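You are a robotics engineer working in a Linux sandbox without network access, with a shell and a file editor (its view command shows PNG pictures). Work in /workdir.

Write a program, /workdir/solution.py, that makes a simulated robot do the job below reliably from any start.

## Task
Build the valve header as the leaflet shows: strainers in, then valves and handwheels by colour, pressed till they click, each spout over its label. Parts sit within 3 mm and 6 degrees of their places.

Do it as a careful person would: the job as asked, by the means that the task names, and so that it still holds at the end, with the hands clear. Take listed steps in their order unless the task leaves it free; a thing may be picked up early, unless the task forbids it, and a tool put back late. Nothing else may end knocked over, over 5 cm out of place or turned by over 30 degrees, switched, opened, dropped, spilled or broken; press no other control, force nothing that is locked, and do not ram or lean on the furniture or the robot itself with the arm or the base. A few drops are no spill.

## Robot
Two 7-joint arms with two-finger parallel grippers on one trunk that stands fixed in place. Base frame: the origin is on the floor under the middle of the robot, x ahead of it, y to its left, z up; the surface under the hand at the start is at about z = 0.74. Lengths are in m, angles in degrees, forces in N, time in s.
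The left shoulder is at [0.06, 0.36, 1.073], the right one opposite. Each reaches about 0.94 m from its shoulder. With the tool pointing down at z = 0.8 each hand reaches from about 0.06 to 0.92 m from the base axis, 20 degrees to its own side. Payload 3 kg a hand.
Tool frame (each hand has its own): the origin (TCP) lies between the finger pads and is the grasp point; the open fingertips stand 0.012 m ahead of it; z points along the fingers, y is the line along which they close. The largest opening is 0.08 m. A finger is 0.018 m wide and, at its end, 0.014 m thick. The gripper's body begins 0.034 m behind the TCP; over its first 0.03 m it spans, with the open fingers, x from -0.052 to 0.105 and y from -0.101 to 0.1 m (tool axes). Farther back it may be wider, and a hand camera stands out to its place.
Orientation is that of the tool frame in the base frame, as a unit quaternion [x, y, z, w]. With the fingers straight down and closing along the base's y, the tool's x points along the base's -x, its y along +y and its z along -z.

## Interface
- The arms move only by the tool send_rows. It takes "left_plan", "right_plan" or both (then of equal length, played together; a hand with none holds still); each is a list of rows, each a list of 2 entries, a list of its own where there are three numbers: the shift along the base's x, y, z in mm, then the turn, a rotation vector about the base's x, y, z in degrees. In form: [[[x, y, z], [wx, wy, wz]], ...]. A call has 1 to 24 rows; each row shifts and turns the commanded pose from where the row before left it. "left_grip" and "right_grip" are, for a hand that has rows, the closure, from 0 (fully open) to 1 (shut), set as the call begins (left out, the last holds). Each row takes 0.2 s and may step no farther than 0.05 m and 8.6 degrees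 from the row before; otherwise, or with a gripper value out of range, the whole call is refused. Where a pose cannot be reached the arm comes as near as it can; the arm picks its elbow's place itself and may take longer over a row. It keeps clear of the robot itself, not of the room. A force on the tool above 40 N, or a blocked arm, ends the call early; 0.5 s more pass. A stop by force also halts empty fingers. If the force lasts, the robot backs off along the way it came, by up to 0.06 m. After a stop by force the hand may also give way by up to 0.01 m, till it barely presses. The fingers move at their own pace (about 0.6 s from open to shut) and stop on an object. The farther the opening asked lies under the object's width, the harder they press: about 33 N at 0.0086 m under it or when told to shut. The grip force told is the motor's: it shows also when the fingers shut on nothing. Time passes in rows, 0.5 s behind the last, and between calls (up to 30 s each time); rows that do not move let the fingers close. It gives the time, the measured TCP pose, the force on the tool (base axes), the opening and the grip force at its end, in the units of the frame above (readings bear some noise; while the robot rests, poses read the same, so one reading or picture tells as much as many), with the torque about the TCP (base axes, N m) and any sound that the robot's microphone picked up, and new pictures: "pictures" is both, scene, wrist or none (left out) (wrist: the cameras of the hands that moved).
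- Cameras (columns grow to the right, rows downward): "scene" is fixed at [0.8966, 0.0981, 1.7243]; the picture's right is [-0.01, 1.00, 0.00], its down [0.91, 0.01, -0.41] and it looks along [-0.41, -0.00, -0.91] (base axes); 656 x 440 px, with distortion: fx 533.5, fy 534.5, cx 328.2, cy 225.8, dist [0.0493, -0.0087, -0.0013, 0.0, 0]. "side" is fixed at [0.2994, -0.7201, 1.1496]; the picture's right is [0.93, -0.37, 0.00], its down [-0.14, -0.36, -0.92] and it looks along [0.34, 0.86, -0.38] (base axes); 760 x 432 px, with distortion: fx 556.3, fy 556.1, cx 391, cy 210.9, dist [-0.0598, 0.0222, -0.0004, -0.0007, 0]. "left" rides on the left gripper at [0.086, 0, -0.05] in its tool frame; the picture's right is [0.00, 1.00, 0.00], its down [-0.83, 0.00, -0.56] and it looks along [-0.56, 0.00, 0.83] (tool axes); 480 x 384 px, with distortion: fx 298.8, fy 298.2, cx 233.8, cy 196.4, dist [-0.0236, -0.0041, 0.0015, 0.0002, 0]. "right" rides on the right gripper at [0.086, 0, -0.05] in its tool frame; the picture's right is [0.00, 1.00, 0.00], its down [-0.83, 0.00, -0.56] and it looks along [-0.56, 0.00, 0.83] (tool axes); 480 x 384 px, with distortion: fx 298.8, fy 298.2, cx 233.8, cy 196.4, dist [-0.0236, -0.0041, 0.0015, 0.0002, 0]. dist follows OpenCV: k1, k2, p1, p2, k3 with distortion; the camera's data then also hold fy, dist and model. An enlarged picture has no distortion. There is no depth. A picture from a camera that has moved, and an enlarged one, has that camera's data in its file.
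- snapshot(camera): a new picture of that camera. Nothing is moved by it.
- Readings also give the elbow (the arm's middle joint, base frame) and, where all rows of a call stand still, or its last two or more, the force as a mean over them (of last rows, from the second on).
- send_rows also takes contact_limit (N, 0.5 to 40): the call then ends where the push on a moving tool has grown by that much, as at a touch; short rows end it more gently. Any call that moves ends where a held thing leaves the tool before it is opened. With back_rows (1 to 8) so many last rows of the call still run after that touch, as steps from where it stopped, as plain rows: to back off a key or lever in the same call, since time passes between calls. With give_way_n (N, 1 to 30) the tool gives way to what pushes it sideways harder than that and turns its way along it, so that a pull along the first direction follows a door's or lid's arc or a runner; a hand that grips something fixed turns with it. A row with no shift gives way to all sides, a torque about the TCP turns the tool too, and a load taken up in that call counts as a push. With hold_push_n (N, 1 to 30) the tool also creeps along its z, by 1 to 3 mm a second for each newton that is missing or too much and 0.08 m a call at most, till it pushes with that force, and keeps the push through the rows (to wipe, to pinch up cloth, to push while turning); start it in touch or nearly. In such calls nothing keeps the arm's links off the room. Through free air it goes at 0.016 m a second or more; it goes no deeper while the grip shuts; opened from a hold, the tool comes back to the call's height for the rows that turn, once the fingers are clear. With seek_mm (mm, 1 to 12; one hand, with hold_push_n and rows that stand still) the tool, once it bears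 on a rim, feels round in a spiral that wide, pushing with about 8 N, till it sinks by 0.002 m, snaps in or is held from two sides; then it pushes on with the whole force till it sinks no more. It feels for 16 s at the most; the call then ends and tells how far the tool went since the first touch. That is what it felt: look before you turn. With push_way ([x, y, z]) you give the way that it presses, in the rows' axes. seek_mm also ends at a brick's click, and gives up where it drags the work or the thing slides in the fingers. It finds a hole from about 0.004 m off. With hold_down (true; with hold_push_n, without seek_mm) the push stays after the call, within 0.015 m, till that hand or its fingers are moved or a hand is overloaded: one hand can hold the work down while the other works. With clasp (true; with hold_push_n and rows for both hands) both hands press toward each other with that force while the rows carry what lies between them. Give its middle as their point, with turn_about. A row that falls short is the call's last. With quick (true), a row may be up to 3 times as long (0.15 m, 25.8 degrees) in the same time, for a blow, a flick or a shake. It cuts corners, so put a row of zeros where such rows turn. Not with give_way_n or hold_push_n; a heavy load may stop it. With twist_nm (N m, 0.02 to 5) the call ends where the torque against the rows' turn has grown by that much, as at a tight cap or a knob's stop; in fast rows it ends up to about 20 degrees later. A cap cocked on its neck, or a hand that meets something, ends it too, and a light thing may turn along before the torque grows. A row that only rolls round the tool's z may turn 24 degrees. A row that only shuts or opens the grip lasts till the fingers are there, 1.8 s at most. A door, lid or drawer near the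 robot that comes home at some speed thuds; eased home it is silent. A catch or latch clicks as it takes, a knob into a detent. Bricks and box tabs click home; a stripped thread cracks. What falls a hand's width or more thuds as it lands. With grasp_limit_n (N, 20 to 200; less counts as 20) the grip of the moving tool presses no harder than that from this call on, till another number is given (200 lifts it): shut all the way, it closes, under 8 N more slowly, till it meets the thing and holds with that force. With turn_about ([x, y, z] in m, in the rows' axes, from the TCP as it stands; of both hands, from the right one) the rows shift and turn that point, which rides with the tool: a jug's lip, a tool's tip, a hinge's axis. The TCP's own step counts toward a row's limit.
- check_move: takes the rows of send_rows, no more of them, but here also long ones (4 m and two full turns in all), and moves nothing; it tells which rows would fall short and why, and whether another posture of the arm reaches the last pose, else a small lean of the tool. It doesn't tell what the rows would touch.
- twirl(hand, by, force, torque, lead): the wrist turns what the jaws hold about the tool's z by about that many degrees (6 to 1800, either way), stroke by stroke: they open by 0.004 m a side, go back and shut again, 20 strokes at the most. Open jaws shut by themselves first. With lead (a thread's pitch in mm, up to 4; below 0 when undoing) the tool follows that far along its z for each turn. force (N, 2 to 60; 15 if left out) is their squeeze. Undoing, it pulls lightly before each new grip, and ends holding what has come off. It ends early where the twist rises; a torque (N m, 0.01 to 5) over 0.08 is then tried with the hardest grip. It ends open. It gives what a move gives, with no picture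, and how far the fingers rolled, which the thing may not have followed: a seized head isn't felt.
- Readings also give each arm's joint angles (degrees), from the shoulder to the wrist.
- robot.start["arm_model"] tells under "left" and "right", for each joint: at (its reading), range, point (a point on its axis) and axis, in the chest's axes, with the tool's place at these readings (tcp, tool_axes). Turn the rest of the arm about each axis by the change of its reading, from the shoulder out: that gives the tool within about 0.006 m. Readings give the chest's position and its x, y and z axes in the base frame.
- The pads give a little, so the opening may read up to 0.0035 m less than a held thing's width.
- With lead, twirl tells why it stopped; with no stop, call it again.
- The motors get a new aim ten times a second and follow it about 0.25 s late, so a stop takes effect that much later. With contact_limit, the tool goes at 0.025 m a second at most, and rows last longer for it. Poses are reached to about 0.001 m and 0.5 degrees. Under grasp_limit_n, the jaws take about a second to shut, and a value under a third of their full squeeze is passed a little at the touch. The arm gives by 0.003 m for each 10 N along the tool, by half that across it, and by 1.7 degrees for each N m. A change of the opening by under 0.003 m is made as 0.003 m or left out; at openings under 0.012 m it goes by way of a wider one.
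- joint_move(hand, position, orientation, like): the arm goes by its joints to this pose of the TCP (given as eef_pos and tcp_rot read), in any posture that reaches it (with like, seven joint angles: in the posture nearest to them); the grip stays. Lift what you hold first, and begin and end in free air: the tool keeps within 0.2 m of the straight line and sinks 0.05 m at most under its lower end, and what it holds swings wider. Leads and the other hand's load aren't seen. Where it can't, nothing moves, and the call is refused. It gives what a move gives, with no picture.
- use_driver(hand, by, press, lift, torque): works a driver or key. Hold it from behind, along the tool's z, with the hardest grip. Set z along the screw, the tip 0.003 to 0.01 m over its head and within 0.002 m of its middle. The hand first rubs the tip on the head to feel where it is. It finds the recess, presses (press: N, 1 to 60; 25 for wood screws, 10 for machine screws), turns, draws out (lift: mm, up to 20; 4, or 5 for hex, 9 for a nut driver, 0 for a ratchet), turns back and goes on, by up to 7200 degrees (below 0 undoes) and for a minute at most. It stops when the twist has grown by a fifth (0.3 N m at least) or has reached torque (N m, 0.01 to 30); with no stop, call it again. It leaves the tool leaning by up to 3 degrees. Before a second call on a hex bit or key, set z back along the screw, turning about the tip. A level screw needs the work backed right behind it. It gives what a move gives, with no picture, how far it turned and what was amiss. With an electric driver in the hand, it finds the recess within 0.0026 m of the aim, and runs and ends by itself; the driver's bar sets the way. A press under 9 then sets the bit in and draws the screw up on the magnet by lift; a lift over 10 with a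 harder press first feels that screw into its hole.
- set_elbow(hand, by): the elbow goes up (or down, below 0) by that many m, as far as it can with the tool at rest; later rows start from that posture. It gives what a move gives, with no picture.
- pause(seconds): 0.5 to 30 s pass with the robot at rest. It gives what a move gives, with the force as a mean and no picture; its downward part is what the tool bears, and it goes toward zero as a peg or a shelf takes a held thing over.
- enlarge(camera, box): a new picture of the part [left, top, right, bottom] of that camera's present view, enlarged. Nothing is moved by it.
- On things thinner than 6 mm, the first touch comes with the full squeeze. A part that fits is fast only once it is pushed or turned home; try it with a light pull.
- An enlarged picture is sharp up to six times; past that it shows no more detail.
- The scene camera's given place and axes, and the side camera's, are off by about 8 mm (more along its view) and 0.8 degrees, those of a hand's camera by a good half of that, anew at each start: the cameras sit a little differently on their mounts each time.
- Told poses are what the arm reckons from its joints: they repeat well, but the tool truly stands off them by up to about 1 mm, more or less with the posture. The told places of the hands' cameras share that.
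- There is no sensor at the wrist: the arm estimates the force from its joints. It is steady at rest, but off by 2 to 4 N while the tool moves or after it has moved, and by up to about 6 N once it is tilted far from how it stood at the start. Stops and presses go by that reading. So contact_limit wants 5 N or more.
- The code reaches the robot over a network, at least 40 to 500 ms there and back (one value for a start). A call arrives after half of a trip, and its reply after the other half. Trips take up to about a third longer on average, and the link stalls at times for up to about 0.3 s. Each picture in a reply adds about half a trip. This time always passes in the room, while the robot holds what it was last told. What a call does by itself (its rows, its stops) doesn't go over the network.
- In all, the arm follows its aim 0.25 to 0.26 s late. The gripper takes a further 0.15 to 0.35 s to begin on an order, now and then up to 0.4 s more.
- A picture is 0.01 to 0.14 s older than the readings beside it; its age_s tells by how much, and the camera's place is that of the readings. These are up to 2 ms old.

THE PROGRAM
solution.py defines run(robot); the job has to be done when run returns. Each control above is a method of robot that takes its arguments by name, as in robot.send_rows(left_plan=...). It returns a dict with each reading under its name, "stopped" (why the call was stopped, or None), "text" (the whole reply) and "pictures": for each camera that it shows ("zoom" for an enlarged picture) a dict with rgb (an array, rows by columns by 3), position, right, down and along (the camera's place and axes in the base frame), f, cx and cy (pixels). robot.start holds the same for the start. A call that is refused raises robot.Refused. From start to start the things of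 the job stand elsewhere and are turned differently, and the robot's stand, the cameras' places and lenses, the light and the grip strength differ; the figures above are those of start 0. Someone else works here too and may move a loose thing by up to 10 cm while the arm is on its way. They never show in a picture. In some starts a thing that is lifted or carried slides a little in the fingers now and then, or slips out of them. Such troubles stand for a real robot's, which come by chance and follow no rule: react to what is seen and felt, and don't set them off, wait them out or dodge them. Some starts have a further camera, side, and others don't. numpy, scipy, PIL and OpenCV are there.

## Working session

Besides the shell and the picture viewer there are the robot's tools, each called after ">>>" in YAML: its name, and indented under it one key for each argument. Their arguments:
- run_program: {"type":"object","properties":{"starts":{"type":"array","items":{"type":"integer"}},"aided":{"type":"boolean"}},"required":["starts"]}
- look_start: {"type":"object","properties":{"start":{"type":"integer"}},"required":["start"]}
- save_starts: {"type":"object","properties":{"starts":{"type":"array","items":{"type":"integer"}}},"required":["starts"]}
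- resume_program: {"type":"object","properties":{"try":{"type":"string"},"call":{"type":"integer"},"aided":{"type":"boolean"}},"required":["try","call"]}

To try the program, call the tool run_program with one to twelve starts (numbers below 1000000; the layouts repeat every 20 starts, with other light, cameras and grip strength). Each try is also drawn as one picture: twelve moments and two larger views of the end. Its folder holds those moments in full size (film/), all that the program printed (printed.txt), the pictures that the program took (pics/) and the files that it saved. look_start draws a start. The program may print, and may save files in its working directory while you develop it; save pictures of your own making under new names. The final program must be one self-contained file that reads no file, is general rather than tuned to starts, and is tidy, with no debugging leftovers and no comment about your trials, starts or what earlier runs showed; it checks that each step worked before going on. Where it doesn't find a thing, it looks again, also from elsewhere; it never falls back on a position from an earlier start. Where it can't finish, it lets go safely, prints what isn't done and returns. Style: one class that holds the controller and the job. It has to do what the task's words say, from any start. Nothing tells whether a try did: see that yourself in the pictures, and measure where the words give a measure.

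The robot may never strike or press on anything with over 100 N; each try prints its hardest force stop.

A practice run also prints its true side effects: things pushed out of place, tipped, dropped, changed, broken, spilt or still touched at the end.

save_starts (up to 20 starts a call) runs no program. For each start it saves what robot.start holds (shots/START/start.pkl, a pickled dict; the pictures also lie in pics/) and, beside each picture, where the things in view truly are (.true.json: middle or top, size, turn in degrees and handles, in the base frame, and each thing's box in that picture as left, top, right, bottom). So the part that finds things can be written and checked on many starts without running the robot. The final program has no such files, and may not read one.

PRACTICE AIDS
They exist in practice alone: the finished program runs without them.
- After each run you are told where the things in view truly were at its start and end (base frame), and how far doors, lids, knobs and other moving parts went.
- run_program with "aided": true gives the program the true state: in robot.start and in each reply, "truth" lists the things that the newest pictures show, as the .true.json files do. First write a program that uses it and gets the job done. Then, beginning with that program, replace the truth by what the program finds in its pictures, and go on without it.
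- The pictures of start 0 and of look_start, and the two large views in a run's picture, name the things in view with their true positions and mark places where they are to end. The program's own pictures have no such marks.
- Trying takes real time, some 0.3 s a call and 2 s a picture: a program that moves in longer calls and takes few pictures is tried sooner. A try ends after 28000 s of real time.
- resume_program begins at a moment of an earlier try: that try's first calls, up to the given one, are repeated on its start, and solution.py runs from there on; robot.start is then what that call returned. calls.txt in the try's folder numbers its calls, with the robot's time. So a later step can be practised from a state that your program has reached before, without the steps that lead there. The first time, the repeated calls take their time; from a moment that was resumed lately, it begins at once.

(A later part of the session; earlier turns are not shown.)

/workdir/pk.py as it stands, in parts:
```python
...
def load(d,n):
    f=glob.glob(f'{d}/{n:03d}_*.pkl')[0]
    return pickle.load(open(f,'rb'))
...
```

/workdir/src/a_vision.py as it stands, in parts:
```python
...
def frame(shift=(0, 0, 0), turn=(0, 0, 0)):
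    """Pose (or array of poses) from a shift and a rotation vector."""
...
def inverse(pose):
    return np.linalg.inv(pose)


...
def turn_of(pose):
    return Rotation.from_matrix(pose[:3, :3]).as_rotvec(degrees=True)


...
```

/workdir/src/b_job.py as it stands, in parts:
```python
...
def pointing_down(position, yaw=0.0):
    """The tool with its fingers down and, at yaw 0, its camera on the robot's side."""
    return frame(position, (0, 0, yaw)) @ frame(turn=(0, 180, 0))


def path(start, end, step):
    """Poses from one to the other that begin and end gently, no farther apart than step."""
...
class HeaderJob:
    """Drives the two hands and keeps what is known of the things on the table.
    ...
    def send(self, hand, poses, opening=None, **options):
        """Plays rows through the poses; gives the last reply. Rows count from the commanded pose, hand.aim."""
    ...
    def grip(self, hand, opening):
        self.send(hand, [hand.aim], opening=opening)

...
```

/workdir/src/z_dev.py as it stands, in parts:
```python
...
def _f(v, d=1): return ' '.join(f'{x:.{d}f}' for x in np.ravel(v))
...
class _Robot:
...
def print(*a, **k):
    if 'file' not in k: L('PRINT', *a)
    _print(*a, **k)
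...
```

```bash
cd /workdir; for s in 10 18 19; do echo == $s; grep -n -B14 -A8 "PRINT.*slipped" runs/013_start$s/log.txt | cut -c1-230; done
```

```text
== 10
274-[196 p55]       l 7 681.5 -91.4 877.4 r 0.0 -0.3 -4.8 F 1.3 -1.1 0.3 w 56.1  
275-[197 p56]     fit_header 0.77
276-[197 p56]   header True 691.2 28.2 740.0 r -0.0 -0.0 -4.8 ERR -0.7 -0.0 -0.0 yaw -5 tilt 0 copper
277-[198 p57]   MOUNTED valve 0 0.87 0.1 -0.1 48.8 r -0.0 -0.0 -0.0 ERR 0.4 0.2 -0.2 yaw -5 tilt 0 green 
278-[198 p57] install valve 1
279-[198 p57] pick left valve yellow 0.65 720.9 385.2 743.6 r 0.0 0.0 0.0 yellow
280-[199 p57]       l 24 718.9 367.2 889.0 r -0.1 0.0 -0.1 F 0.0 -0.7 1.0 w 56.1  
281-[200 p57]       l 7 720.2 384.7 854.0 r 0.0 0.0 -0.1 F -0.6 0.3 0.6 w 56.1  
282-[201 p58]   AGAIN valve yellow 0.76 720.0 385.0 744.9 r 0.0 0.0 0.3 ERR 0.2 0.0 -0.1 yaw 0 tilt 0 yellow
283-[202 p58]       l 3 720.3 385.1 834.8 r 0.0 0.0 -0.1 F 0.4 0.2 1.8 w 56.1  
284-[203 p59]   AGAIN valve yellow 0.77 719.7 384.8 745.1 r 0.0 0.0 0.2 ERR -0.1 -0.2 0.1 yaw 0 tilt 0 yellow
285-[204 p59]       l 7 719.0 385.1 789.7 r -0.0 0.0 0.3 F 0.5 0.1 2.4 w 56.1  
286-[205 p59]       l 1 719.1 385.1 789.8 r -0.1 0.0 0.3 F 0.4 0.3 2.3 w 36.1  
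287-[206 p59]       l 20 720.0 384.2 909.3 r -0.0 -0.2 0.5 F -0.5 0.2 0.3 w 0.0 thud stopped in row 15 (left hand): the held thing left the tool; the commanded pose is now the
288:[206 p59] PRINT valve 2: the valve slipped out of the left hand
289-[206 p59] back_off left
290-[207 p59]       l 2 720.1 384.2 909.3 r -0.0 0.0 0.3 F -0.7 -0.3 0.8 w 0.0  
291-[207 p59] pick left valve yellow 0.77 719.7 384.8 745.1 r 0.0 0.0 0.2 yellow
292-[208 p59]       l 5 719.9 385.1 854.7 r 0.0 0.0 -0.1 F 0.6 -0.3 1.8 w 55.7  
293-[209 p60]   note valve red 0.73 720.0 284.9 745.1 r 0.0 0.0 0.6 ERR 0.2 -0.1 0.1 yaw 0 tilt 0 red pu
294-[209 p60] PRINT valve 2: the valve is not where it was
295-[209 p60] back_off left
296-[210 p60]       l 5 719.5 385.0 890.4 r 0.0 0.0 -0.1 F -0.2 0.2 0.3 w 55.7  
== 18
215-[140 p46]   note valve blue 0.66 629.9 334.9 743.9 r 0.0 0.0 0.7 ERR 0.1 -0.1 -1.1 yaw 0 tilt 0 blue p
216-[140 p46]   note valve green 0.66 629.8 234.9 744.3 r 0.0 0.0 -1.2 ERR 0.0 -0.1 -0.7 yaw 0 tilt 0 green 
217-[140 p46]   note valve red 0.66 720.6 234.4 743.8 r 0.0 0.0 -0.0 ERR 0.8 -0.6 -1.2 yaw 0 tilt 0 red pu
218-[140 p46]   note valve yellow 0.61 721.0 335.3 743.1 r 0.0 0.0 -4.4 ERR 1.2 0.3 -1.9 yaw 0 tilt 0 yellow
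219-[140 p46] pick left valve green 0.66 629.8 234.9 744.3 r 0.0 0.0 -1.2 green
220-[141 p46]       l 9 629.4 234.8 854.6 r 0.2 0.0 -1.4 F -0.4 -0.1 2.1 w 56.0  
221-[142 p47]   AGAIN valve green 0.72 629.8 235.0 744.7 r 0.0 0.0 -0.3 ERR -0.0 -0.0 -0.3 yaw 0 tilt 0 green 
222-[143 p47]       l 3 629.7 235.1 834.4 r -0.2 0.3 -0.1 F -0.8 0.7 1.1 w 56.0  
223-[144 p48]   AGAIN valve green 0.74 629.9 234.7 744.6 r 0.0 0.0 -0.3 ERR 0.1 -0.3 -0.4 yaw 0 tilt 0 green 
224-[145 p48]       l 7 629.7 234.5 789.5 r -0.1 -0.1 -0.0 F -0.8 0.8 0.5 w 56.0  
225-[146 p48]       l 1 629.9 234.7 789.5 r -0.1 -0.1 -0.0 F -0.6 0.7 0.7 w 36.0  
226-[147 p48]       l 16 629.6 234.7 895.8 r -0.1 -0.1 -0.0 F -0.6 1.7 -1.2 w 36.0  
227-[147 p48] put_down left
228-[148 p48]       l 21 559.6 75.6 895.4 r -0.1 -0.2 0.1 F 0.0 1.3 -0.3 w 3.2 thud stopped in row 10 (left hand): the held thing left the tool; the commanded pose is now the
229:[148 p48] PRINT valve 1: the valve slipped out of the left hand
230-[148 p48] back_off left
231-[149 p48]       l 2 559.4 75.6 895.3 r -0.1 -0.2 0.1 F 0.0 0.6 0.3 w 0.0  
232-[150 p48]       l 14 667.0 287.8 924.4 r -0.1 -0.2 0.1 F -1.2 0.9 0.6 w 0.0  
233-[151 p49]   note valve blue 0.70 630.2 334.8 744.0 r 0.0 0.0 0.9 ERR 0.4 -0.2 -1.0 yaw 0 tilt 0 blue p
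234-[151 p49]   note valve red 0.66 721.2 234.2 743.1 r 0.0 0.0 -0.0 ERR 1.4 -0.8 -1.9 yaw 0 tilt 0 red pu
235-[151 p49]   note valve yellow 0.66 721.6 335.2 742.4 r 0.0 0.0 -0.0 ERR 1.8 0.2 -2.6 yaw 0 tilt 0 yellow
236-[152 p49]       l 4 686.9 282.9 914.8 r 0.2 0.2 0.1 F -1.4 1.6 0.9 w 0.0  
237-[153 p50]   note valve blue 0.76 630.2 334.9 744.1 r 0.0 0.0 1.7 ERR 0.4 -0.1 -0.9 yaw 0 tilt 0 blue p
== 19
297-[187 p76] install valve 0
298-[188 p76]       l 12 674.3 341.3 923.8 r -0.1 -0.3 0.1 F -0.2 -0.5 -0.5 w 31.7  
299-[189 p77]   note valve green 0.66 629.8 284.6 745.0 r 0.0 0.0 -1.2 ERR -0.0 -0.4 -0.0 yaw 0 tilt 0 green 
300-[189 p77]   note valve red 0.65 720.0 284.1 744.7 r 0.0 0.0 0.0 ERR 0.2 -0.9 -0.3 yaw 0 tilt 0 red pu
301-[189 p77]   note valve blue 0.63 630.0 384.5 744.8 r 0.0 0.0 0.2 ERR 0.2 -0.5 -0.2 yaw 0 tilt 0 blue p
302-[189 p77]   note valve yellow 0.61 720.5 384.4 744.3 r 0.0 0.0 0.2 ERR 0.7 -0.6 -0.7 yaw 0 tilt 0 yellow
303-[189 p77] pick left valve green 0.66 629.8 284.6 745.0 r 0.0 0.0 -1.2 green
304-[190 p77]       l 9 630.5 284.2 854.6 r 0.0 -0.2 -1.7 F 1.2 -1.3 -1.5 w 55.7  
305-[191 p78]   AGAIN valve green 0.70 629.9 284.2 745.1 r 0.0 0.0 -0.1 ERR 0.1 -0.8 0.1 yaw 0 tilt 0 green 
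306-[192 p78]       l 3 629.9 284.7 835.3 r -0.0 -0.1 0.1 F -0.9 -0.8 -0.3 w 55.7  
307-[193 p79]   AGAIN valve green 0.74 629.7 284.5 745.1 r 0.0 0.0 -0.1 ERR -0.1 -0.5 0.1 yaw 0 tilt 0 green 
308-[194 p79]       l 7 629.7 284.1 789.9 r -0.0 0.0 0.1 F 0.1 -0.9 0.4 w 55.7  
309-[195 p79]       l 1 629.7 284.1 790.1 r -0.1 0.0 0.1 F -0.7 -0.3 1.0 w 35.8  
310-[196 p79]       l 16 628.5 284.2 838.0 r -0.0 0.0 0.1 F 0.4 -0.1 0.5 w 0.0  stopped in row 8 (left hand): the held thing left the tool; the commanded pose is now the 
311:[196 p79] PRINT valve 1: the valve slipped out of the left hand
312-[196 p79] back_off left
313-[197 p79]       l 3 628.8 284.5 857.6 r -0.0 0.0 0.1 F 2.4 -1.5 -0.5 w 0.0  
314-[197 p79] pick left valve green 0.74 629.7 284.5 745.1 r 0.0 0.0 -0.1 green
315-[198 p79]       l 3 629.2 284.8 854.4 r -0.0 0.0 0.1 F 0.7 -0.6 -0.6 w 55.7  
316-[199 p80]   AGAIN valve green 0.72 631.1 285.2 745.0 r 0.0 0.0 -1.0 ERR -0.7 -0.6 0.0 yaw -1 tilt 0 green 
317-[200 p80]       l 3 631.0 285.3 835.9 r 0.0 0.0 -1.4 F 0.2 -0.9 0.4 w 55.7  
318-[201 p81]   AGAIN valve green 0.75 631.3 285.3 744.8 r 0.0 0.0 -1.0 ERR -0.5 -0.5 -0.2 yaw -1 tilt 0 green 
319-[202 p81]       l 7 631.5 284.8 789.5 r -0.1 0.0 -1.4 F 0.3 -1.1 -0.3 w 55.7  
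```

View /workdir/runs/013_start10/film.png

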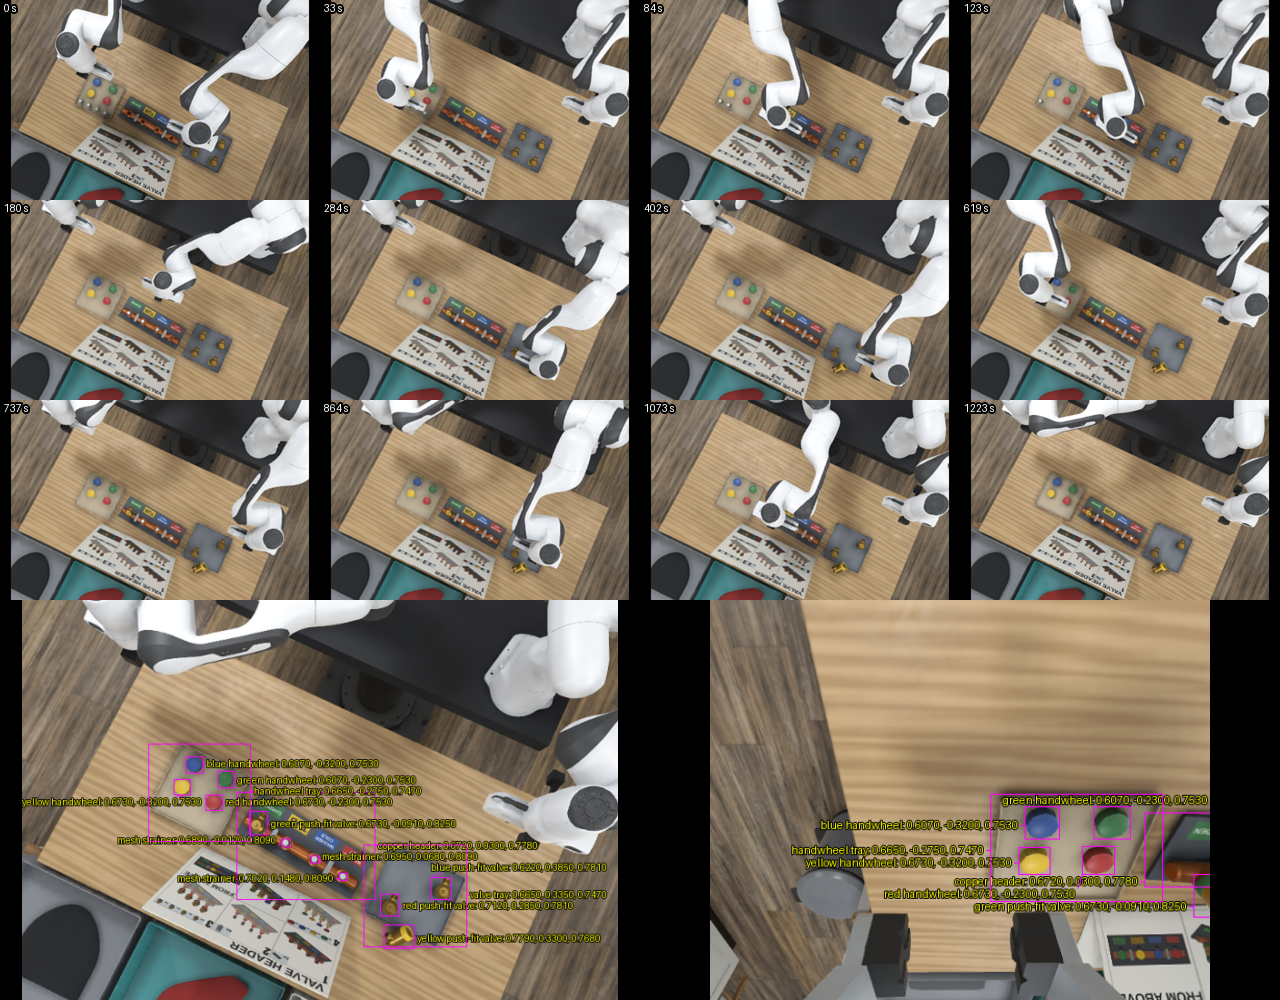

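View /workdir/runs/013_start18/film.png

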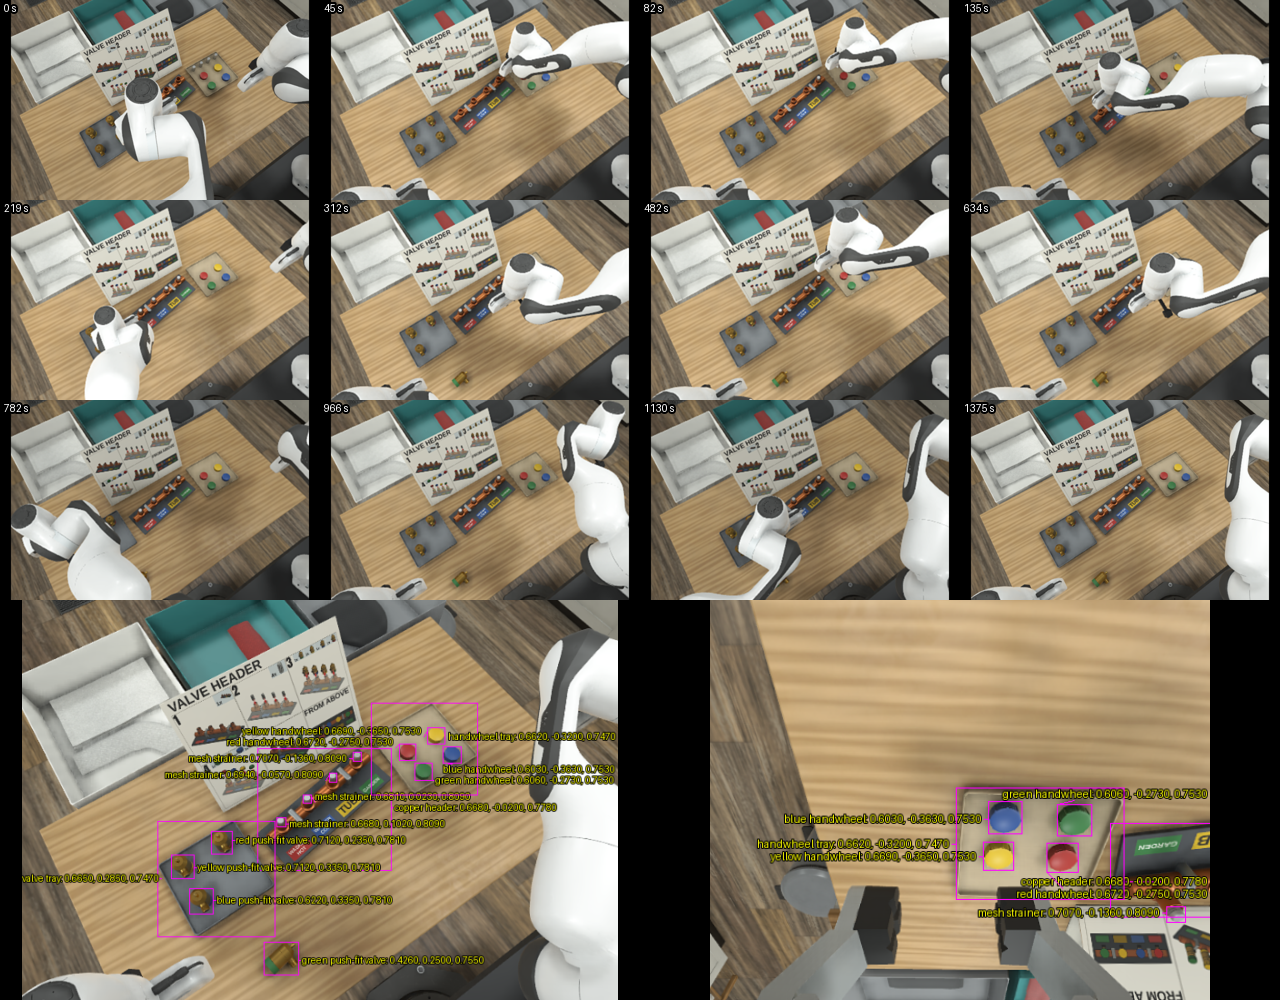

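```bash
cd /workdir && echo "== 11"; grep -n "install wheel 0" -A75 runs/013_start11/log.txt | grep -v fit_header | cut -c1-170 | head -64; echo "== 13";  grep -n -B7 -A8 "PRINT strainer 1" runs/013_start13/log.txt | cut -c1-150; echo "== 12"; grep -n "AGAIN wheel\|HELD wheel\|MOUNTED wheel" runs/013_start12/log.txt | cut -c1-150; grep -l "left the tool" runs/*/calls.txt runs/*/printed.txt runs/*/log.txt 2>/dev/null
```

```text
== 11
472:[352 p90] install wheel 0
473-[353 p90]       l 14 450.3 432.6 1018.6 r -0.2 0.1 0.3 F 1.3 -0.8 0.5 w 55.9  
474-[354 p90]       r 21 661.1 -134.7 924.1 r -0.2 0.0 0.2 F 2.3 -0.1 1.8 w 32.1  
475-[355 p91]   note wheel blue 0.86 603.9 -169.5 745.3 r 0.0 0.0 -3.0 ERR -0.1 0.5 0.3 yaw -3 tilt 0 blue h
476-[355 p91]   note wheel yellow 0.86 670.0 -172.8 744.8 r 0.0 0.0 -3.0 ERR -0.0 0.2 -0.2 yaw -3 tilt 0 yellow
477-[355 p91]   note wheel red 0.83 674.3 -82.9 745.2 r 0.0 0.0 -2.0 ERR -0.7 0.1 0.2 yaw -3 tilt 0 red ha
478-[355 p91]   note wheel green 0.76 608.4 -79.6 745.1 r 0.0 0.0 -3.0 ERR -0.6 0.4 0.1 yaw -3 tilt 0 green 
479-[355 p91] pick left wheel green 0.76 608.4 -79.6 745.1 r 0.0 0.0 -3.0 green
480-[356 p91]       r 15 450.2 -431.6 1020.0 r -0.2 0.0 0.2 F 0.1 0.1 1.8 w 32.1  
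481-[357 p91]       l 24 596.3 -38.9 899.7 r 0.1 -0.2 -2.6 F -0.6 1.6 -0.2 w 49.0  
482-[358 p91]       l 9 608.6 -78.9 853.7 r 0.1 0.2 -3.1 F -0.3 0.7 1.4 w 49.0  
483-[359 p92]   AGAIN wheel green 0.83 607.8 -80.4 743.7 r 0.0 0.0 -3.0 ERR -1.2 -0.4 -1.3 yaw -3 tilt 0 green 
484-[360 p92]       l 6 608.2 -80.1 778.8 r 0.0 -0.2 -3.1 F -0.5 -0.2 -0.1 w 49.0  
485-[362 p94]     zoomfit wheel yellow 0.61 666.9 -171.9 745.3 r 0.0 0.0 -1.0
486-[363 p95]     zoomfit wheel None 0.18 647.7 -158.8 740.8 r 0.0 0.0 -11.0
487-[364 p96]     zoomfit wheel None 0.41 626.6 -3.5 744.2 r 0.0 0.0 -7.0
488-[365 p97]     zoomfit wheel None 0.32 591.4 -161.4 738.1 r 0.0 0.0 16.0
489-[365 p97]   note wheel green 0.79 607.7 -110.0 743.9 r 0.0 0.0 -3.0 ERR -0.3 0.0 -1.1 yaw -3 tilt 0 green 
490-[365 p97]   note wheel blue 0.74 603.0 -170.1 744.1 r 0.0 0.0 -4.0 ERR -1.0 -0.1 -0.9 yaw -3 tilt 0 blue h
491-[365 p97]   note wheel yellow 0.61 666.9 -171.9 745.3 r 0.0 0.0 -1.0 ERR -3.1 1.1 0.3 yaw -3 tilt 0 yellow
492-[365 p97]   AGAIN wheel green 0.79 607.7 -110.0 743.9 r 0.0 0.0 -3.0 ERR -0.3 0.0 -1.1 yaw -3 tilt 0 green 
493-[366 p97]       l 21 608.0 -110.1 852.6 r 0.2 0.1 41.9 F -0.2 -0.3 0.2 w 49.0  
494-[367 p98]   AGAIN wheel green 0.78 607.5 -110.2 743.3 r 0.0 0.0 -3.0 ERR -0.5 -0.2 -1.7 yaw -3 tilt 0 green 
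495-[368 p98]       l 6 607.9 -109.9 778.9 r 0.2 0.1 41.9 F 0.6 1.1 0.1 w 49.0  
496-[369 p99]   AGAIN wheel green 0.78 607.8 -110.2 743.8 r 0.0 0.0 -3.0 ERR -0.2 -0.2 -1.2 yaw -3 tilt 0 green 
497-[370 p99]       l 5 608.3 -109.6 758.0 r 0.1 0.0 41.9 F 1.1 1.3 0.3 w 49.0  
498-[371 p99]       l 1 608.2 -110.1 758.1 r -0.0 -0.2 41.9 F 0.9 1.8 0.7 w 37.6  
499-[372 p99]       l 20 607.7 -110.0 897.3 r -0.1 -0.2 41.9 F 0.0 0.5 -1.2 w 37.6  
500-[372 p99] mount left 0
501-[373 p99]       l 12 694.9 51.1 909.2 r -0.2 -0.2 6.7 F 0.8 -0.4 -0.6 w 37.6  
502-[375 p101]   HELD wheel 0.69 was -0.4 -0.0 -14.3 r -0.0 0.2 -44.9 now -0.5 0.1 -13.9 r -0.3 0.5 -44.9
504-[375 p101]   header True 682.2 169.9 738.7 r -0.0 -0.0 6.7 ERR -0.7 -0.5 -1.3 yaw 7 tilt 0 copper
505-[375 p101]   MOUNTED valve 0 0.74 0.1 0.3 49.0 r -0.1 0.1 0.2 ERR -0.4 -0.9 -1.2 yaw 7 tilt 0 green 
506-[376 p101]       l 4 697.2 51.0 878.6 r -0.3 -0.2 7.1 F 0.9 0.4 0.2 w 37.6  
507-[378 p103]   HELD wheel 0.77 was -0.5 0.1 -13.9 r -0.3 0.5 -44.9 now -3.3 0.4 -10.7 r 1.6 -2.2 -45.0
509-[378 p103]   header True 682.1 170.2 739.0 r -0.0 -0.0 6.8 ERR -0.8 -0.2 -1.0 yaw 7 tilt 0 copper
510-[378 p103]   MOUNTED valve 0 0.79 -0.1 0.3 48.9 r -0.0 0.3 0.1 ERR -0.6 -0.6 -1.0 yaw 7 tilt 0 green 
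511-[379 p103]       l 3 700.2 51.4 875.0 r -0.8 2.5 7.0 F 0.7 1.6 -0.6 w 37.6  
512-[381 p105]   HELD wheel 0.66 was -3.3 0.4 -10.7 r 1.6 -2.2 -45.0 now 0.2 0.3 -14.8 r -0.5 1.6 -45.0
514-[381 p105]   header True 682.0 170.1 738.8 r -0.0 -0.0 6.7 ERR -0.9 -0.4 -1.2 yaw 7 tilt 0 copper
515-[381 p105]   MOUNTED valve 0 0.77 0.0 0.3 49.0 r -0.1 0.2 -0.0 ERR -0.7 -0.8 -1.1 yaw 7 tilt 0 green 
516-[382 p105]       l 3 695.1 51.0 878.9 r -0.3 -1.4 6.5 F 1.3 1.2 0.4 w 37.6  
517-[384 p107]   HELD wheel 0.70 was 0.2 0.3 -14.8 r -0.5 1.6 -45.0 now -2.1 0.1 -11.8 r 0.7 -1.8 -45.0
519-[384 p107]   header True 682.3 170.2 739.0 r -0.0 -0.0 6.8 ERR -0.6 -0.3 -1.0 yaw 7 tilt 0 copper
520-[384 p107]   MOUNTED valve 0 0.80 -0.0 0.2 48.9 r -0.1 0.3 0.0 ERR -0.4 -0.7 -1.1 yaw 7 tilt 0 green 
521-[385 p107]       l 3 699.0 52.1 876.4 r -0.2 2.1 6.7 F 0.4 0.2 -0.4 w 37.6  
522-[387 p109]   HELD wheel 0.62 was -2.1 0.1 -11.8 r 0.7 -1.8 -45.0 now 0.3 0.3 -14.8 r -0.6 1.4 -45.0
524-[387 p109]   header True 681.8 170.1 738.9 r -0.0 -0.0 6.8 ERR -1.0 -0.4 -1.1 yaw 7 tilt 0 copper
525-[387 p109]   MOUNTED valve 0 0.78 -0.0 0.3 49.0 r -0.1 0.2 0.1 ERR -0.9 -0.8 -1.0 yaw 7 tilt 0 green 
526-[388 p109]       l 3 696.0 51.1 878.5 r -0.1 -1.0 7.0 F 0.4 0.1 0.4 w 37.6  
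527-[390 p111]   HELD wheel 0.70 was 0.3 0.3 -14.8 r -0.6 1.4 -45.0 now -2.1 0.0 -11.8 r 0.8 -1.8 -45.0
529-[390 p111]   header True 682.1 170.1 738.8 r -0.0 -0.0 6.8 ERR -0.8 -0.4 -1.2 yaw 7 tilt 0 copper
530-[390 p111]   MOUNTED valve 0 0.79 -0.0 0.3 48.9 r -0.1 0.3 0.1 ERR -0.6 -0.8 -1.2 yaw 7 tilt 0 green 
531-[391 p111]       l 3 698.9 51.7 876.2 r -0.0 1.9 7.0 F 0.0 -0.8 1.2 w 37.6  
532-[391 p111] PRINT wheel 1: the wheel could not be lined up
533-[391 p111] back_off left
534-[392 p111]       l 4 699.0 51.7 896.6 r -0.0 1.9 7.0 F 0.4 0.4 -0.7 w 37.6  
535-[392 p111] mount left 0
536-[393 p111]       l 3 698.6 51.6 906.0 r -0.1 1.9 7.0 F 0.6 0.8 -0.3 w 37.6  
537-[395 p113]   HELD wheel 0.69 was -2.1 0.0 -11.8 r 0.8 -1.8 -45.0 now -0.5 0.2 -13.9 r -0.3 0.4 -45.0
539-[395 p113]   header True 682.1 170.0 738.9 r -0.0 -0.0 6.7 ERR -0.7 -0.4 -1.1 yaw 7 tilt 0 copper
540-[395 p113]   MOUNTED valve 0 0.70 0.1 0.3 49.0 r -0.1 0.1 0.1 ERR -0.4 -0.8 -1.0 yaw 7 tilt 0 green 
541-[396 p113]       l 4 697.3 50.5 878.1 r 0.2 -0.2 6.5 F 0.4 -0.1 0.9 w 37.6  
542-[398 p115]   HELD wheel 0.72 was -0.5 0.2 -13.9 r -0.3 0.4 -45.0 now -0.4 0.1 -13.8 r -0.3 0.3 -45.0
== 13
79-[29 p14] mount right 0
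80-[30 p14]       r 9 719.4 -131.5 886.4 r -0.1 -0.1 -1.7 F 0.9 -3.4 -1.5 w 16.0  
81-[32 p16]   HELD strainer 0.83 was 0.7 0.0 -35.5 r 0.1 -0.1 -0.3 now 0.4 0.1 -34.9 r 0.2 -0.0 -0.3
82-[32 p16]     fit_header 0.90
83-[32 p16]     fit_header 0.48
84-[32 p16]   header True 724.9 -11.2 739.7 r -0.0 -0.0 -2.1 ERR -0.1 -0.5 -0.3 yaw -2 tilt 0 copper
85-[33 p16]       r 4 720.0 -130.9 860.0 r -0.1 0.0 -2.2 F -1.1 -0.9 0.3 w 16.0  stopped in row 4 (right hand): the force on the tool changed by as mu
86:[33 p16] PRINT strainer 1: the right hand did not get where it was sent: stopped in row 4 (right hand): the force on the tool changed by as much as
87-[33 p16] back_off right
88-[34 p16]       r 3 720.2 -131.1 875.0 r -0.1 -0.1 -2.2 F -1.9 0.0 -0.8 w 16.0  
89-[34 p16] mount right 0
90-[35 p16]       r 3 720.2 -131.2 886.6 r -0.1 -0.1 -2.2 F -1.0 1.3 -1.2 w 16.0  
91-[37 p18]   HELD strainer 0.84 was 0.4 0.1 -34.9 r 0.2 -0.0 -0.3 now 0.9 0.1 -35.3 r 0.1 0.2 -0.3
92-[37 p18]     fit_header 0.90
93-[37 p18]   header True 725.0 -11.0 740.0 r -0.0 -0.0 -2.1 ERR -0.0 -0.3 -0.0 yaw -2 tilt 0 copper
94-[38 p18]       r 4 719.5 -130.8 856.6 r -0.1 -0.1 -2.2 F -2.5 -0.1 -1.4 w 16.0  
== 12
451:[339 p90]   AGAIN wheel green 0.80 557.0 -179.2 745.2 r 0.0 0.0 0.0 ERR -0.0 0.8 0.2 yaw 0 tilt 0 green 
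453:[341 p91]   AGAIN wheel green 0.75 557.0 -179.0 745.1 r 0.0 0.0 0.0 ERR 0.0 1.0 0.1 yaw 0 tilt 0 green 
459:[347 p93]   HELD wheel 0.73 was 0.2 -0.0 -14.8 r 0.0 -0.0 -0.1 now 0.3 0.0 -14.7 r 0.0 -0.1 -0.1
464:[350 p95]   HELD wheel 0.68 was 0.3 0.0 -14.7 r 0.0 -0.1 -0.1 now 0.3 0.0 -14.6 r 0.0 -0.1 -0.1
486:[367 p97]   MOUNTED wheel 0 0.83 0.2 0.3 109.3 r -0.1 0.1 -0.0 ERR 0.3 1.3 0.3 yaw -4 tilt 0 green 
490:[369 p98]   AGAIN wheel yellow 0.79 623.1 -269.2 745.1 r 0.0 0.0 0.0 ERR 0.1 0.8 0.1 yaw 0 tilt 0 yellow
492:[371 p99]   AGAIN wheel yellow 0.75 623.2 -269.0 744.9 r 0.0 0.0 -1.0 ERR 0.2 1.0 -0.1 yaw 0 tilt 0 yellow
498:[377 p101]   HELD wheel 0.82 was -0.1 0.0 -14.8 r 0.1 0.0 -1.1 now 0.1 -0.1 -15.3 r -0.1 0.0 -1.1
503:[380 p103]   HELD wheel 0.77 was 0.1 -0.1 -15.3 r -0.1 0.0 -1.1 now 0.1 0.0 -15.3 r -0.2 -0.1 -1.1
526:[398 p105]   MOUNTED wheel 1 0.87 0.2 0.2 109.2 r -0.1 0.1 -0.0 ERR -0.8 1.1 0.3 yaw -8 tilt 0 yellow
530:[400 p106]   AGAIN wheel blue 0.84 557.2 -269.2 745.3 r 0.0 0.0 0.0 ERR 0.2 0.8 0.3 yaw 0 tilt 0 blue h
532:[402 p107]   AGAIN wheel blue 0.80 557.2 -269.2 744.9 r 0.0 0.0 -1.0 ERR 0.2 0.8 -0.1 yaw 0 tilt 0 blue h
538:[408 p109]   HELD wheel 0.80 was -0.5 -0.0 -14.3 r 0.1 -0.2 -1.1 now -0.2 0.0 -14.2 r 0.0 -0.3 -1.1
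543:[411 p111]   HELD wheel 0.74 was -0.2 0.0 -14.2 r 0.0 -0.3 -1.1 now -0.1 0.0 -14.4 r -0.0 0.0 -1.1
566:[429 p113]   MOUNTED wheel 2 0.84 0.3 0.1 109.1 r -0.1 0.1 -0.0 ERR -0.4 1.0 0.2 yaw -3 tilt 0 blue h
572:[433 p114]   AGAIN wheel red 0.86 622.7 -179.9 744.6 r 0.0 0.0 0.0 ERR -0.3 0.1 -0.4 yaw 0 tilt 0 red ha
574:[435 p115]   AGAIN wheel red 0.82 622.9 -179.8 744.9 r 0.0 0.0 0.0 ERR -0.1 0.2 -0.1 yaw 0 tilt 0 red ha
580:[441 p117]   HELD wheel 0.70 was 0.1 -0.0 -14.6 r -0.0 0.1 0.2 now 0.2 0.0 -15.5 r -0.0 0.2 0.2
585:[444 p119]   HELD wheel 0.65 was 0.2 0.0 -15.5 r -0.0 0.2 0.2 now -0.1 0.1 -15.4 r -0.1 0.2 0.2
607:[461 p121]   MOUNTED wheel 3 0.79 0.5 -0.1 108.8 r -0.0 0.1 0.0 ERR -0.3 0.3 0.1 yaw 5 tilt 0 red ha
runs/004_start0/printed.txt
runs/013_start10/log.txt
runs/013_start18/log.txt
runs/013_start19/log.txt
```

```bash
cd /workdir && cat mont.py; ls shots/0 shots/0/pics; ls shots/*/pics/*side.png; python3 -c "
import pickle
s=pickle.load(open('shots/0/start.pkl','rb'))
for h in ('left','right'):
    m=s['arm_model'][h]
    print(h, m if h=='left' else '')
"
```

```text
import sys,cv2,numpy as np
def mont(files,out,cols=3,w=None,label=True):
    ims=[cv2.imread(f) if isinstance(f,str) else f for f in files]
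    if w: ims=[cv2.resize(i,(w,int(i.shape[0]*w/i.shape[1])),interpolation=cv2.INTER_AREA if w<i.shape[1] else cv2.INTER_CUBIC) for i in ims]
    H=max(i.shape[0] for i in ims);W=max(i.shape[1] for i in ims)
    rows=(len(ims)+cols-1)//cols
    M=np.zeros((rows*H,cols*W,3),np.uint8)
    for k,i in enumerate(ims):
        i=i.copy()
        if label and isinstance(files[k],str): cv2.putText(i,files[k].split('/')[-1][:-4],(4,14),0,0.5,(255,0,255),1)
        M[k//cols*H:k//cols*H+i.shape[0],k%cols*W:k%cols*W+i.shape[1]]=i
    cv2.imwrite(out,M)
if __name__=='__main__':
    mont(sys.argv[4:],sys.argv[1],int(sys.argv[2]),int(sys.argv[3]) or None)
shots/0:
pics
start.pkl

shots/0/pics:
000_left.json
000_left.png
000_left.true.json
000_right.json
000_right.png
000_right.true.json
000_scene.json
000_scene.png
000_scene.true.json
000_side.json
000_side.png
000_side.true.json
shots/0/pics/000_side.png
shots/1/pics/000_side.png
shots/10/pics/000_side.png
shots/11/pics/000_side.png
shots/12/pics/000_side.png
shots/13/pics/000_side.png
shots/14/pics/000_side.png
shots/15/pics/000_side.png
shots/16/pics/000_side.png
shots/17/pics/000_side.png
shots/18/pics/000_side.png
shots/19/pics/000_side.png
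shots/2/pics/000_side.png
shots/3/pics/000_side.png
shots/4/pics/000_side.png
shots/5/pics/000_side.png
shots/6/pics/000_side.png
shots/7/pics/000_side.png
shots/8/pics/000_side.png
shots/9/pics/000_side.png
left {'at': [6.98, -3.03, 7.44, 131.24, 0.44, 51.81, 14.1], 'range': [[-164.0, 164.0], [-99.0, 99.0], [-164.0, 164.0], [6.0, 174.0], [-164.0, 164.0], [-33.0, 179.0], [-209.0, 119.0]], 'point': [[0.06, 0.36, 0.0], [0.06, 0.36, 0.0], [0.0434, 0.362, 0.3156], [0.1232, 0.3415, 0.3199], [0.4651, 0.2549, 0.147], [0.4651, 0.2549, 0.147], [0.5503, 0.2335, 0.04]], 'axis': [[0.0, 0.0, -1.0], [0.1215, 0.9926, 0.0], [0.0525, -0.0064, -0.9986], [0.2488, 0.9685, 0.0068], [-0.7618, 0.1914, 0.6189], [0.2443, 0.9697, 0.0009], [0.0006, -0.0011, 1.0]], 'slides': [False, False, False, False, False, False, False], 'tcp': [0.5503, 0.2336, -0.06], 'tool_axes': [[-1.0, 0.0007, 0.0006], [0.0007, 1.0, 0.0011], [-0.0006, 0.0011, -1.0]]}
right 
```

```bash
cd /workdir && sed -n 576,607p runs/013_start12/log.txt | grep -v "fit_header" | cut -c1-130; grep -n "left the tool" -B3 runs/004_start0/printed.txt | cut -c1-260 | head -30; python3 rp.py 13_12 "[115,117,119,121]" 2 480
```

```text
[437 p115]       l 1 622.8 -179.9 759.5 r 0.0 -0.1 -0.2 F 1.5 -1.6 5.2 w 38.2  
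[438 p115]       l 21 622.7 -179.8 903.1 r 0.1 0.0 -0.2 F 1.1 -0.4 1.2 w 38.2  
[438 p115] mount left 3
[439 p115]       l 21 635.6 195.8 909.3 r 0.0 -0.1 -4.0 F 0.8 0.2 1.3 w 37.6  
[441 p117]   HELD wheel 0.70 was 0.1 -0.0 -14.6 r -0.0 0.1 0.2 now 0.2 0.0 -15.5 r -0.0 0.2 0.2
[441 p117]   header True 627.2 75.0 740.1 r 0.0 -0.0 -3.8 ERR -0.8 0.4 0.1 yaw -4 tilt 0 copper
[441 p117]   MOUNTED valve 3 0.63 0.3 -0.1 48.3 r -0.0 0.1 -0.1 ERR -0.4 0.2 -0.5 yaw -4 tilt 0 red pu
[442 p117]       l 4 634.9 194.3 879.7 r 0.0 -0.1 -4.0 F -2.0 0.2 0.8 w 37.6  
[444 p119]   HELD wheel 0.65 was 0.2 0.0 -15.5 r -0.0 0.2 0.2 now -0.1 0.1 -15.4 r -0.1 0.2 0.2
[444 p119]   header True 627.2 74.9 740.4 r 0.0 -0.0 -3.8 ERR -0.8 0.2 0.4 yaw -4 tilt 0 copper
[444 p119]   MOUNTED valve 3 0.67 0.1 -0.0 48.8 r -0.0 0.1 -0.4 ERR -0.5 0.1 0.2 yaw -4 tilt 0 red pu
[444 p119]   HOME 635.4 194.4 864.6 r 0.0 -0.2 -4.4
[445 p119]       l 3 635.9 194.2 876.9 r 0.0 -0.1 -4.5 F -2.2 1.3 1.5 w 37.6  
[446 p119]       l 3 635.4 194.4 874.1 r 0.0 -0.1 -4.5 F -1.4 1.0 2.1 w 37.6  
[447 p119]       l 3 635.6 194.6 871.2 r 0.0 -0.1 -4.5 F -0.4 1.3 2.5 w 37.6  
[448 p119]       l 3 635.4 194.8 868.3 r 0.0 -0.1 -4.5 F -0.4 0.4 1.9 w 37.6  
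[449 p119]       l 3 635.5 194.2 865.7 r 0.0 -0.2 -4.5 F -1.1 0.4 3.6 w 37.6  
[450 p119]       l 3 635.8 194.2 865.7 r 0.0 -0.2 -4.5 F -2.1 1.0 10.7 w 37.6  
[451 p119]       l 3 635.8 194.2 865.6 r 0.0 -0.3 -4.5 F -2.3 1.2 14.5 w 37.6  
[452 p119]       l 2 635.9 194.2 865.5 r 0.0 -0.5 -4.5 F -1.3 1.3 18.0 w 37.6  
[453 p119]       l 2 636.0 194.4 865.5 r -0.1 -0.6 -4.5 F -1.7 -0.1 19.7 w 37.6  
[454 p119]       l 2 635.9 194.3 865.3 r -0.1 -0.8 -4.5 F -1.5 1.5 23.1 w 37.6  
[455 p119]       l 2 635.7 194.3 864.3 r 0.0 -0.5 -4.5 F -1.9 2.3 24.3 w 37.6 snap 
[456 p119]       l 2 635.7 194.3 864.3 r 0.0 -0.5 -4.5 F -2.9 2.9 26.7 w 37.6  
[457 p119]       l 9 635.7 194.2 864.3 r 0.0 -0.5 -4.6 F -2.0 1.5 4.6 w 37.6  
[458 p119]       l 1 635.5 194.5 863.1 r 0.0 -0.3 -4.6 F -0.8 0.9 1.6 w 48.8  
[459 p119]       l 7 635.8 194.8 908.3 r 0.0 -0.5 -4.6 F -0.9 -1.5 0.5 w 48.8  
[460 p120]   header True 627.2 74.6 740.2 r 0.0 -0.0 -3.8 ERR -0.8 0.0 0.2 yaw -4 tilt 0 copper
[461 p121]   MOUNTED wheel 3 0.79 0.5 -0.1 108.8 r -0.0 0.1 0.0 ERR -0.3 0.3 0.1 yaw 5 tilt 0 red ha
25-go aim=[0.5795 0.335  0.88  ] t=33.0 p=[0.58   0.3348 0.8802] rv=[ 0.11  0.11 -0.11] F=[0.2, 1.0, 0.7] M=[-0.21, 0.02, -0.09] w=0.064 ff=0.1 stop=None []
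26-go aim=[0.5795 0.335  0.79  ] t=34.2 p=[0.5796 0.3352 0.7898] rv=[ 0.    0.11 -0.11] F=[-0.8, -0.1, 0.4] M=[0.12, -0.02, -0.03] w=0.064 ff=0.1 stop=None []
27-grip0 t=36.1 p=[0.5794 0.3351 0.7896] rv=[0.   0.   0.23] F=[0.1, 0.0, -0.3] M=[0.07, 0.07, 0.01] w=0.036 ff=32.5 stop=None []
28:go aim=[0.5795 0.335  0.9   ] t=37.6 p=[0.579  0.3356 0.9004] rv=[ 0.   -0.23 -0.23] F=[0.5, 0.4, 1.7] M=[-0.01, 0.09, -0.05] w=0.0 ff=25.6 stop=stopped in row 3 (left hand): the held thing left the tool; the commanded pose is now the measured one ['stopped
--
54-  fine aim=[ 0.557  -0.18    0.7595] t=70.9 p=[ 0.5568 -0.1794  0.759 ] rv=[ 0.11 -0.23  0.11] F=[1.0, -0.7, 1.2] M=[0.37, 0.19, -0.1] w=0.0639 ff=0.1 stop=None []
55-  fine aim=[ 0.557  -0.18    0.7595] t=71.7 p=[ 0.5568 -0.1808  0.7592] rv=[ 0.11  0.34 -0.46] F=[0.8, -1.5, 0.8] M=[0.27, 0.18, 0.02] w=0.0639 ff=0.0 stop=None []
56-grip0 t=73.9 p=[ 0.5574 -0.1805  0.7591] rv=[-0.34  0.23 -0.34] F=[-0.1, 0.0, 0.4] M=[0.13, 0.05, -0.2] w=0.0385 ff=19.5 stop=None []
57:go aim=[ 0.557 -0.18   0.9  ] t=75.4 p=[ 0.5571 -0.1807  0.868 ] rv=[ 0.23 -0.11  0.11] F=[-1.8, 0.1, 0.6] M=[0.11, -0.06, 0.02] w=0.0206 ff=0.1 stop=stopped in row 4 (right hand): the held thing left the tool; the commanded pose is now the measured one ['s
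```

View /workdir/tmp/a.jpg

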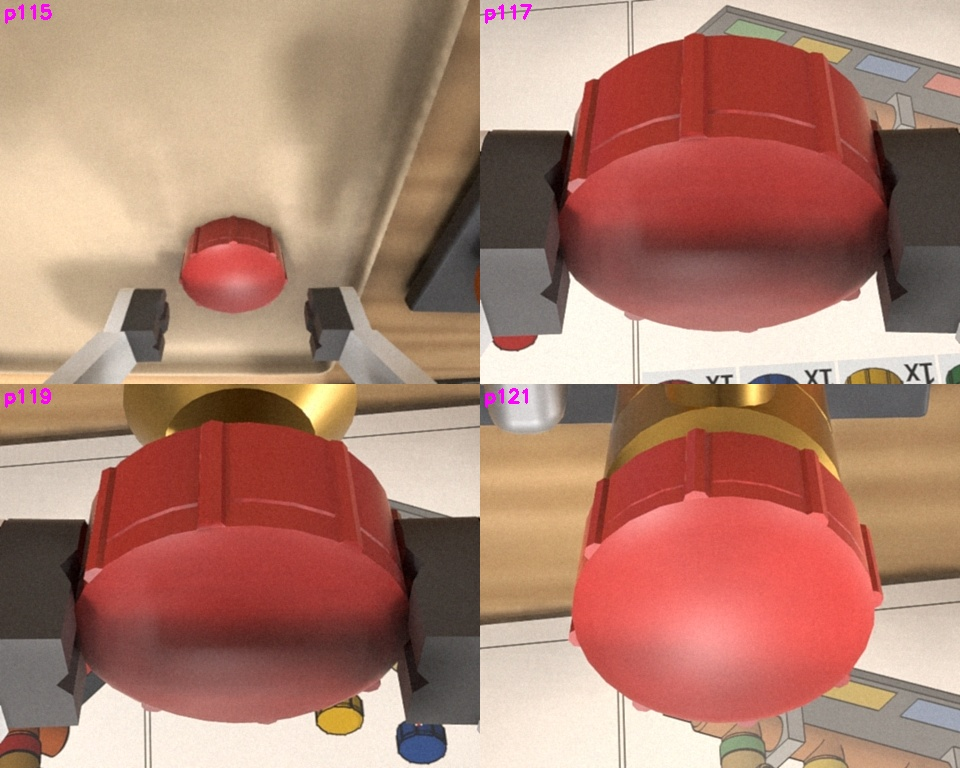

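```bash
cd /workdir && cp solution.py tmp/sol_v2.py && cat > exp.sh <<'EOF'
#!/bin/bash
cd /workdir; cat src/a_vision.py src/b_job.py src/z_dev.py $1 > solution.py; python3 -m py_compile solution.py && echo built
EOF
chmod +x exp.sh; cat > tmp/x1.py <<'EOF'

def run(robot):
    j = HeaderJob(_Robot(robot)); R = j.robot
    l, r = j.hands
    print(robot.start['arm_model']['right']['range'])
    def mv(h, *poses, step=30, **o):
        rows = [row for a, b in zip((h.aim,) + poses, poses) for row in path(a, b, step)]
        rep = j.send(h, rows + [poses[-1]], **o)
        print(h.name, 'err', _f((h.tool - poses[-1])[:3, 3]), _f(turn_of(h.tool @ inverse(poses[-1]))), 'q', rep[h.name + '_joint angles'], 'F', _f(h.force), rep['stopped'])
        return rep
    def tilt(p, a): return p @ frame(turn=(0, a, 0))
    for A, B, s in ((l, r, 1), (r, l, -1)):
        P = np.array((490, 30, 930))
        mv(B, pointing_down((450, -s * 400, 1020)), opening=32)
        a0 = pointing_down(P + (0, s * 100, 30), -s * 90)
        mv(A, a0, opening=17)
        a1 = tilt(pointing_down(P, -s * 90), -90)
        print('A axes', a1[:3, :3].round(2).tolist())
        mv(A, a1)
        for dz in (120, 80, 60, 45, 38, 31):
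            mv(B, pointing_down(P + (0, 0, dz), s * 90))
        R.snapshot(camera='side'); R.snapshot(camera='scene'); R.snapshot(camera=B.name); R.snapshot(camera=A.name)
        mv(B, pointing_down(P + (0, 0, 100), s * 90))
        mv(B, pointing_down(P + (0, -s * 200, 100), s * 90), pointing_down(P + (0, -s * 200, 50), 0), opening=49)
        j.grip(A, 38)
        for dy in (120, 60, 40, 30, 20, 12):
            mv(B, frame(P + (0, -s * dy, 0), (s * 90, 0, 0)) @ pointing_down((0, 0, 0)))
        R.snapshot(camera='side'); R.snapshot(camera='scene'); R.snapshot(camera=B.name); R.snapshot(camera=A.name)
        mv(B, frame(P + (0, -s * 120, 0), (s * 90, 0, 0)) @ pointing_down((0, 0, 0)), pointing_down((450, -s * 400, 1020)))
        mv(A, a0, pointing_down((450, s * 400, 1020)))
EOF
./exp.sh tmp/x1.py
```

```text
built
```

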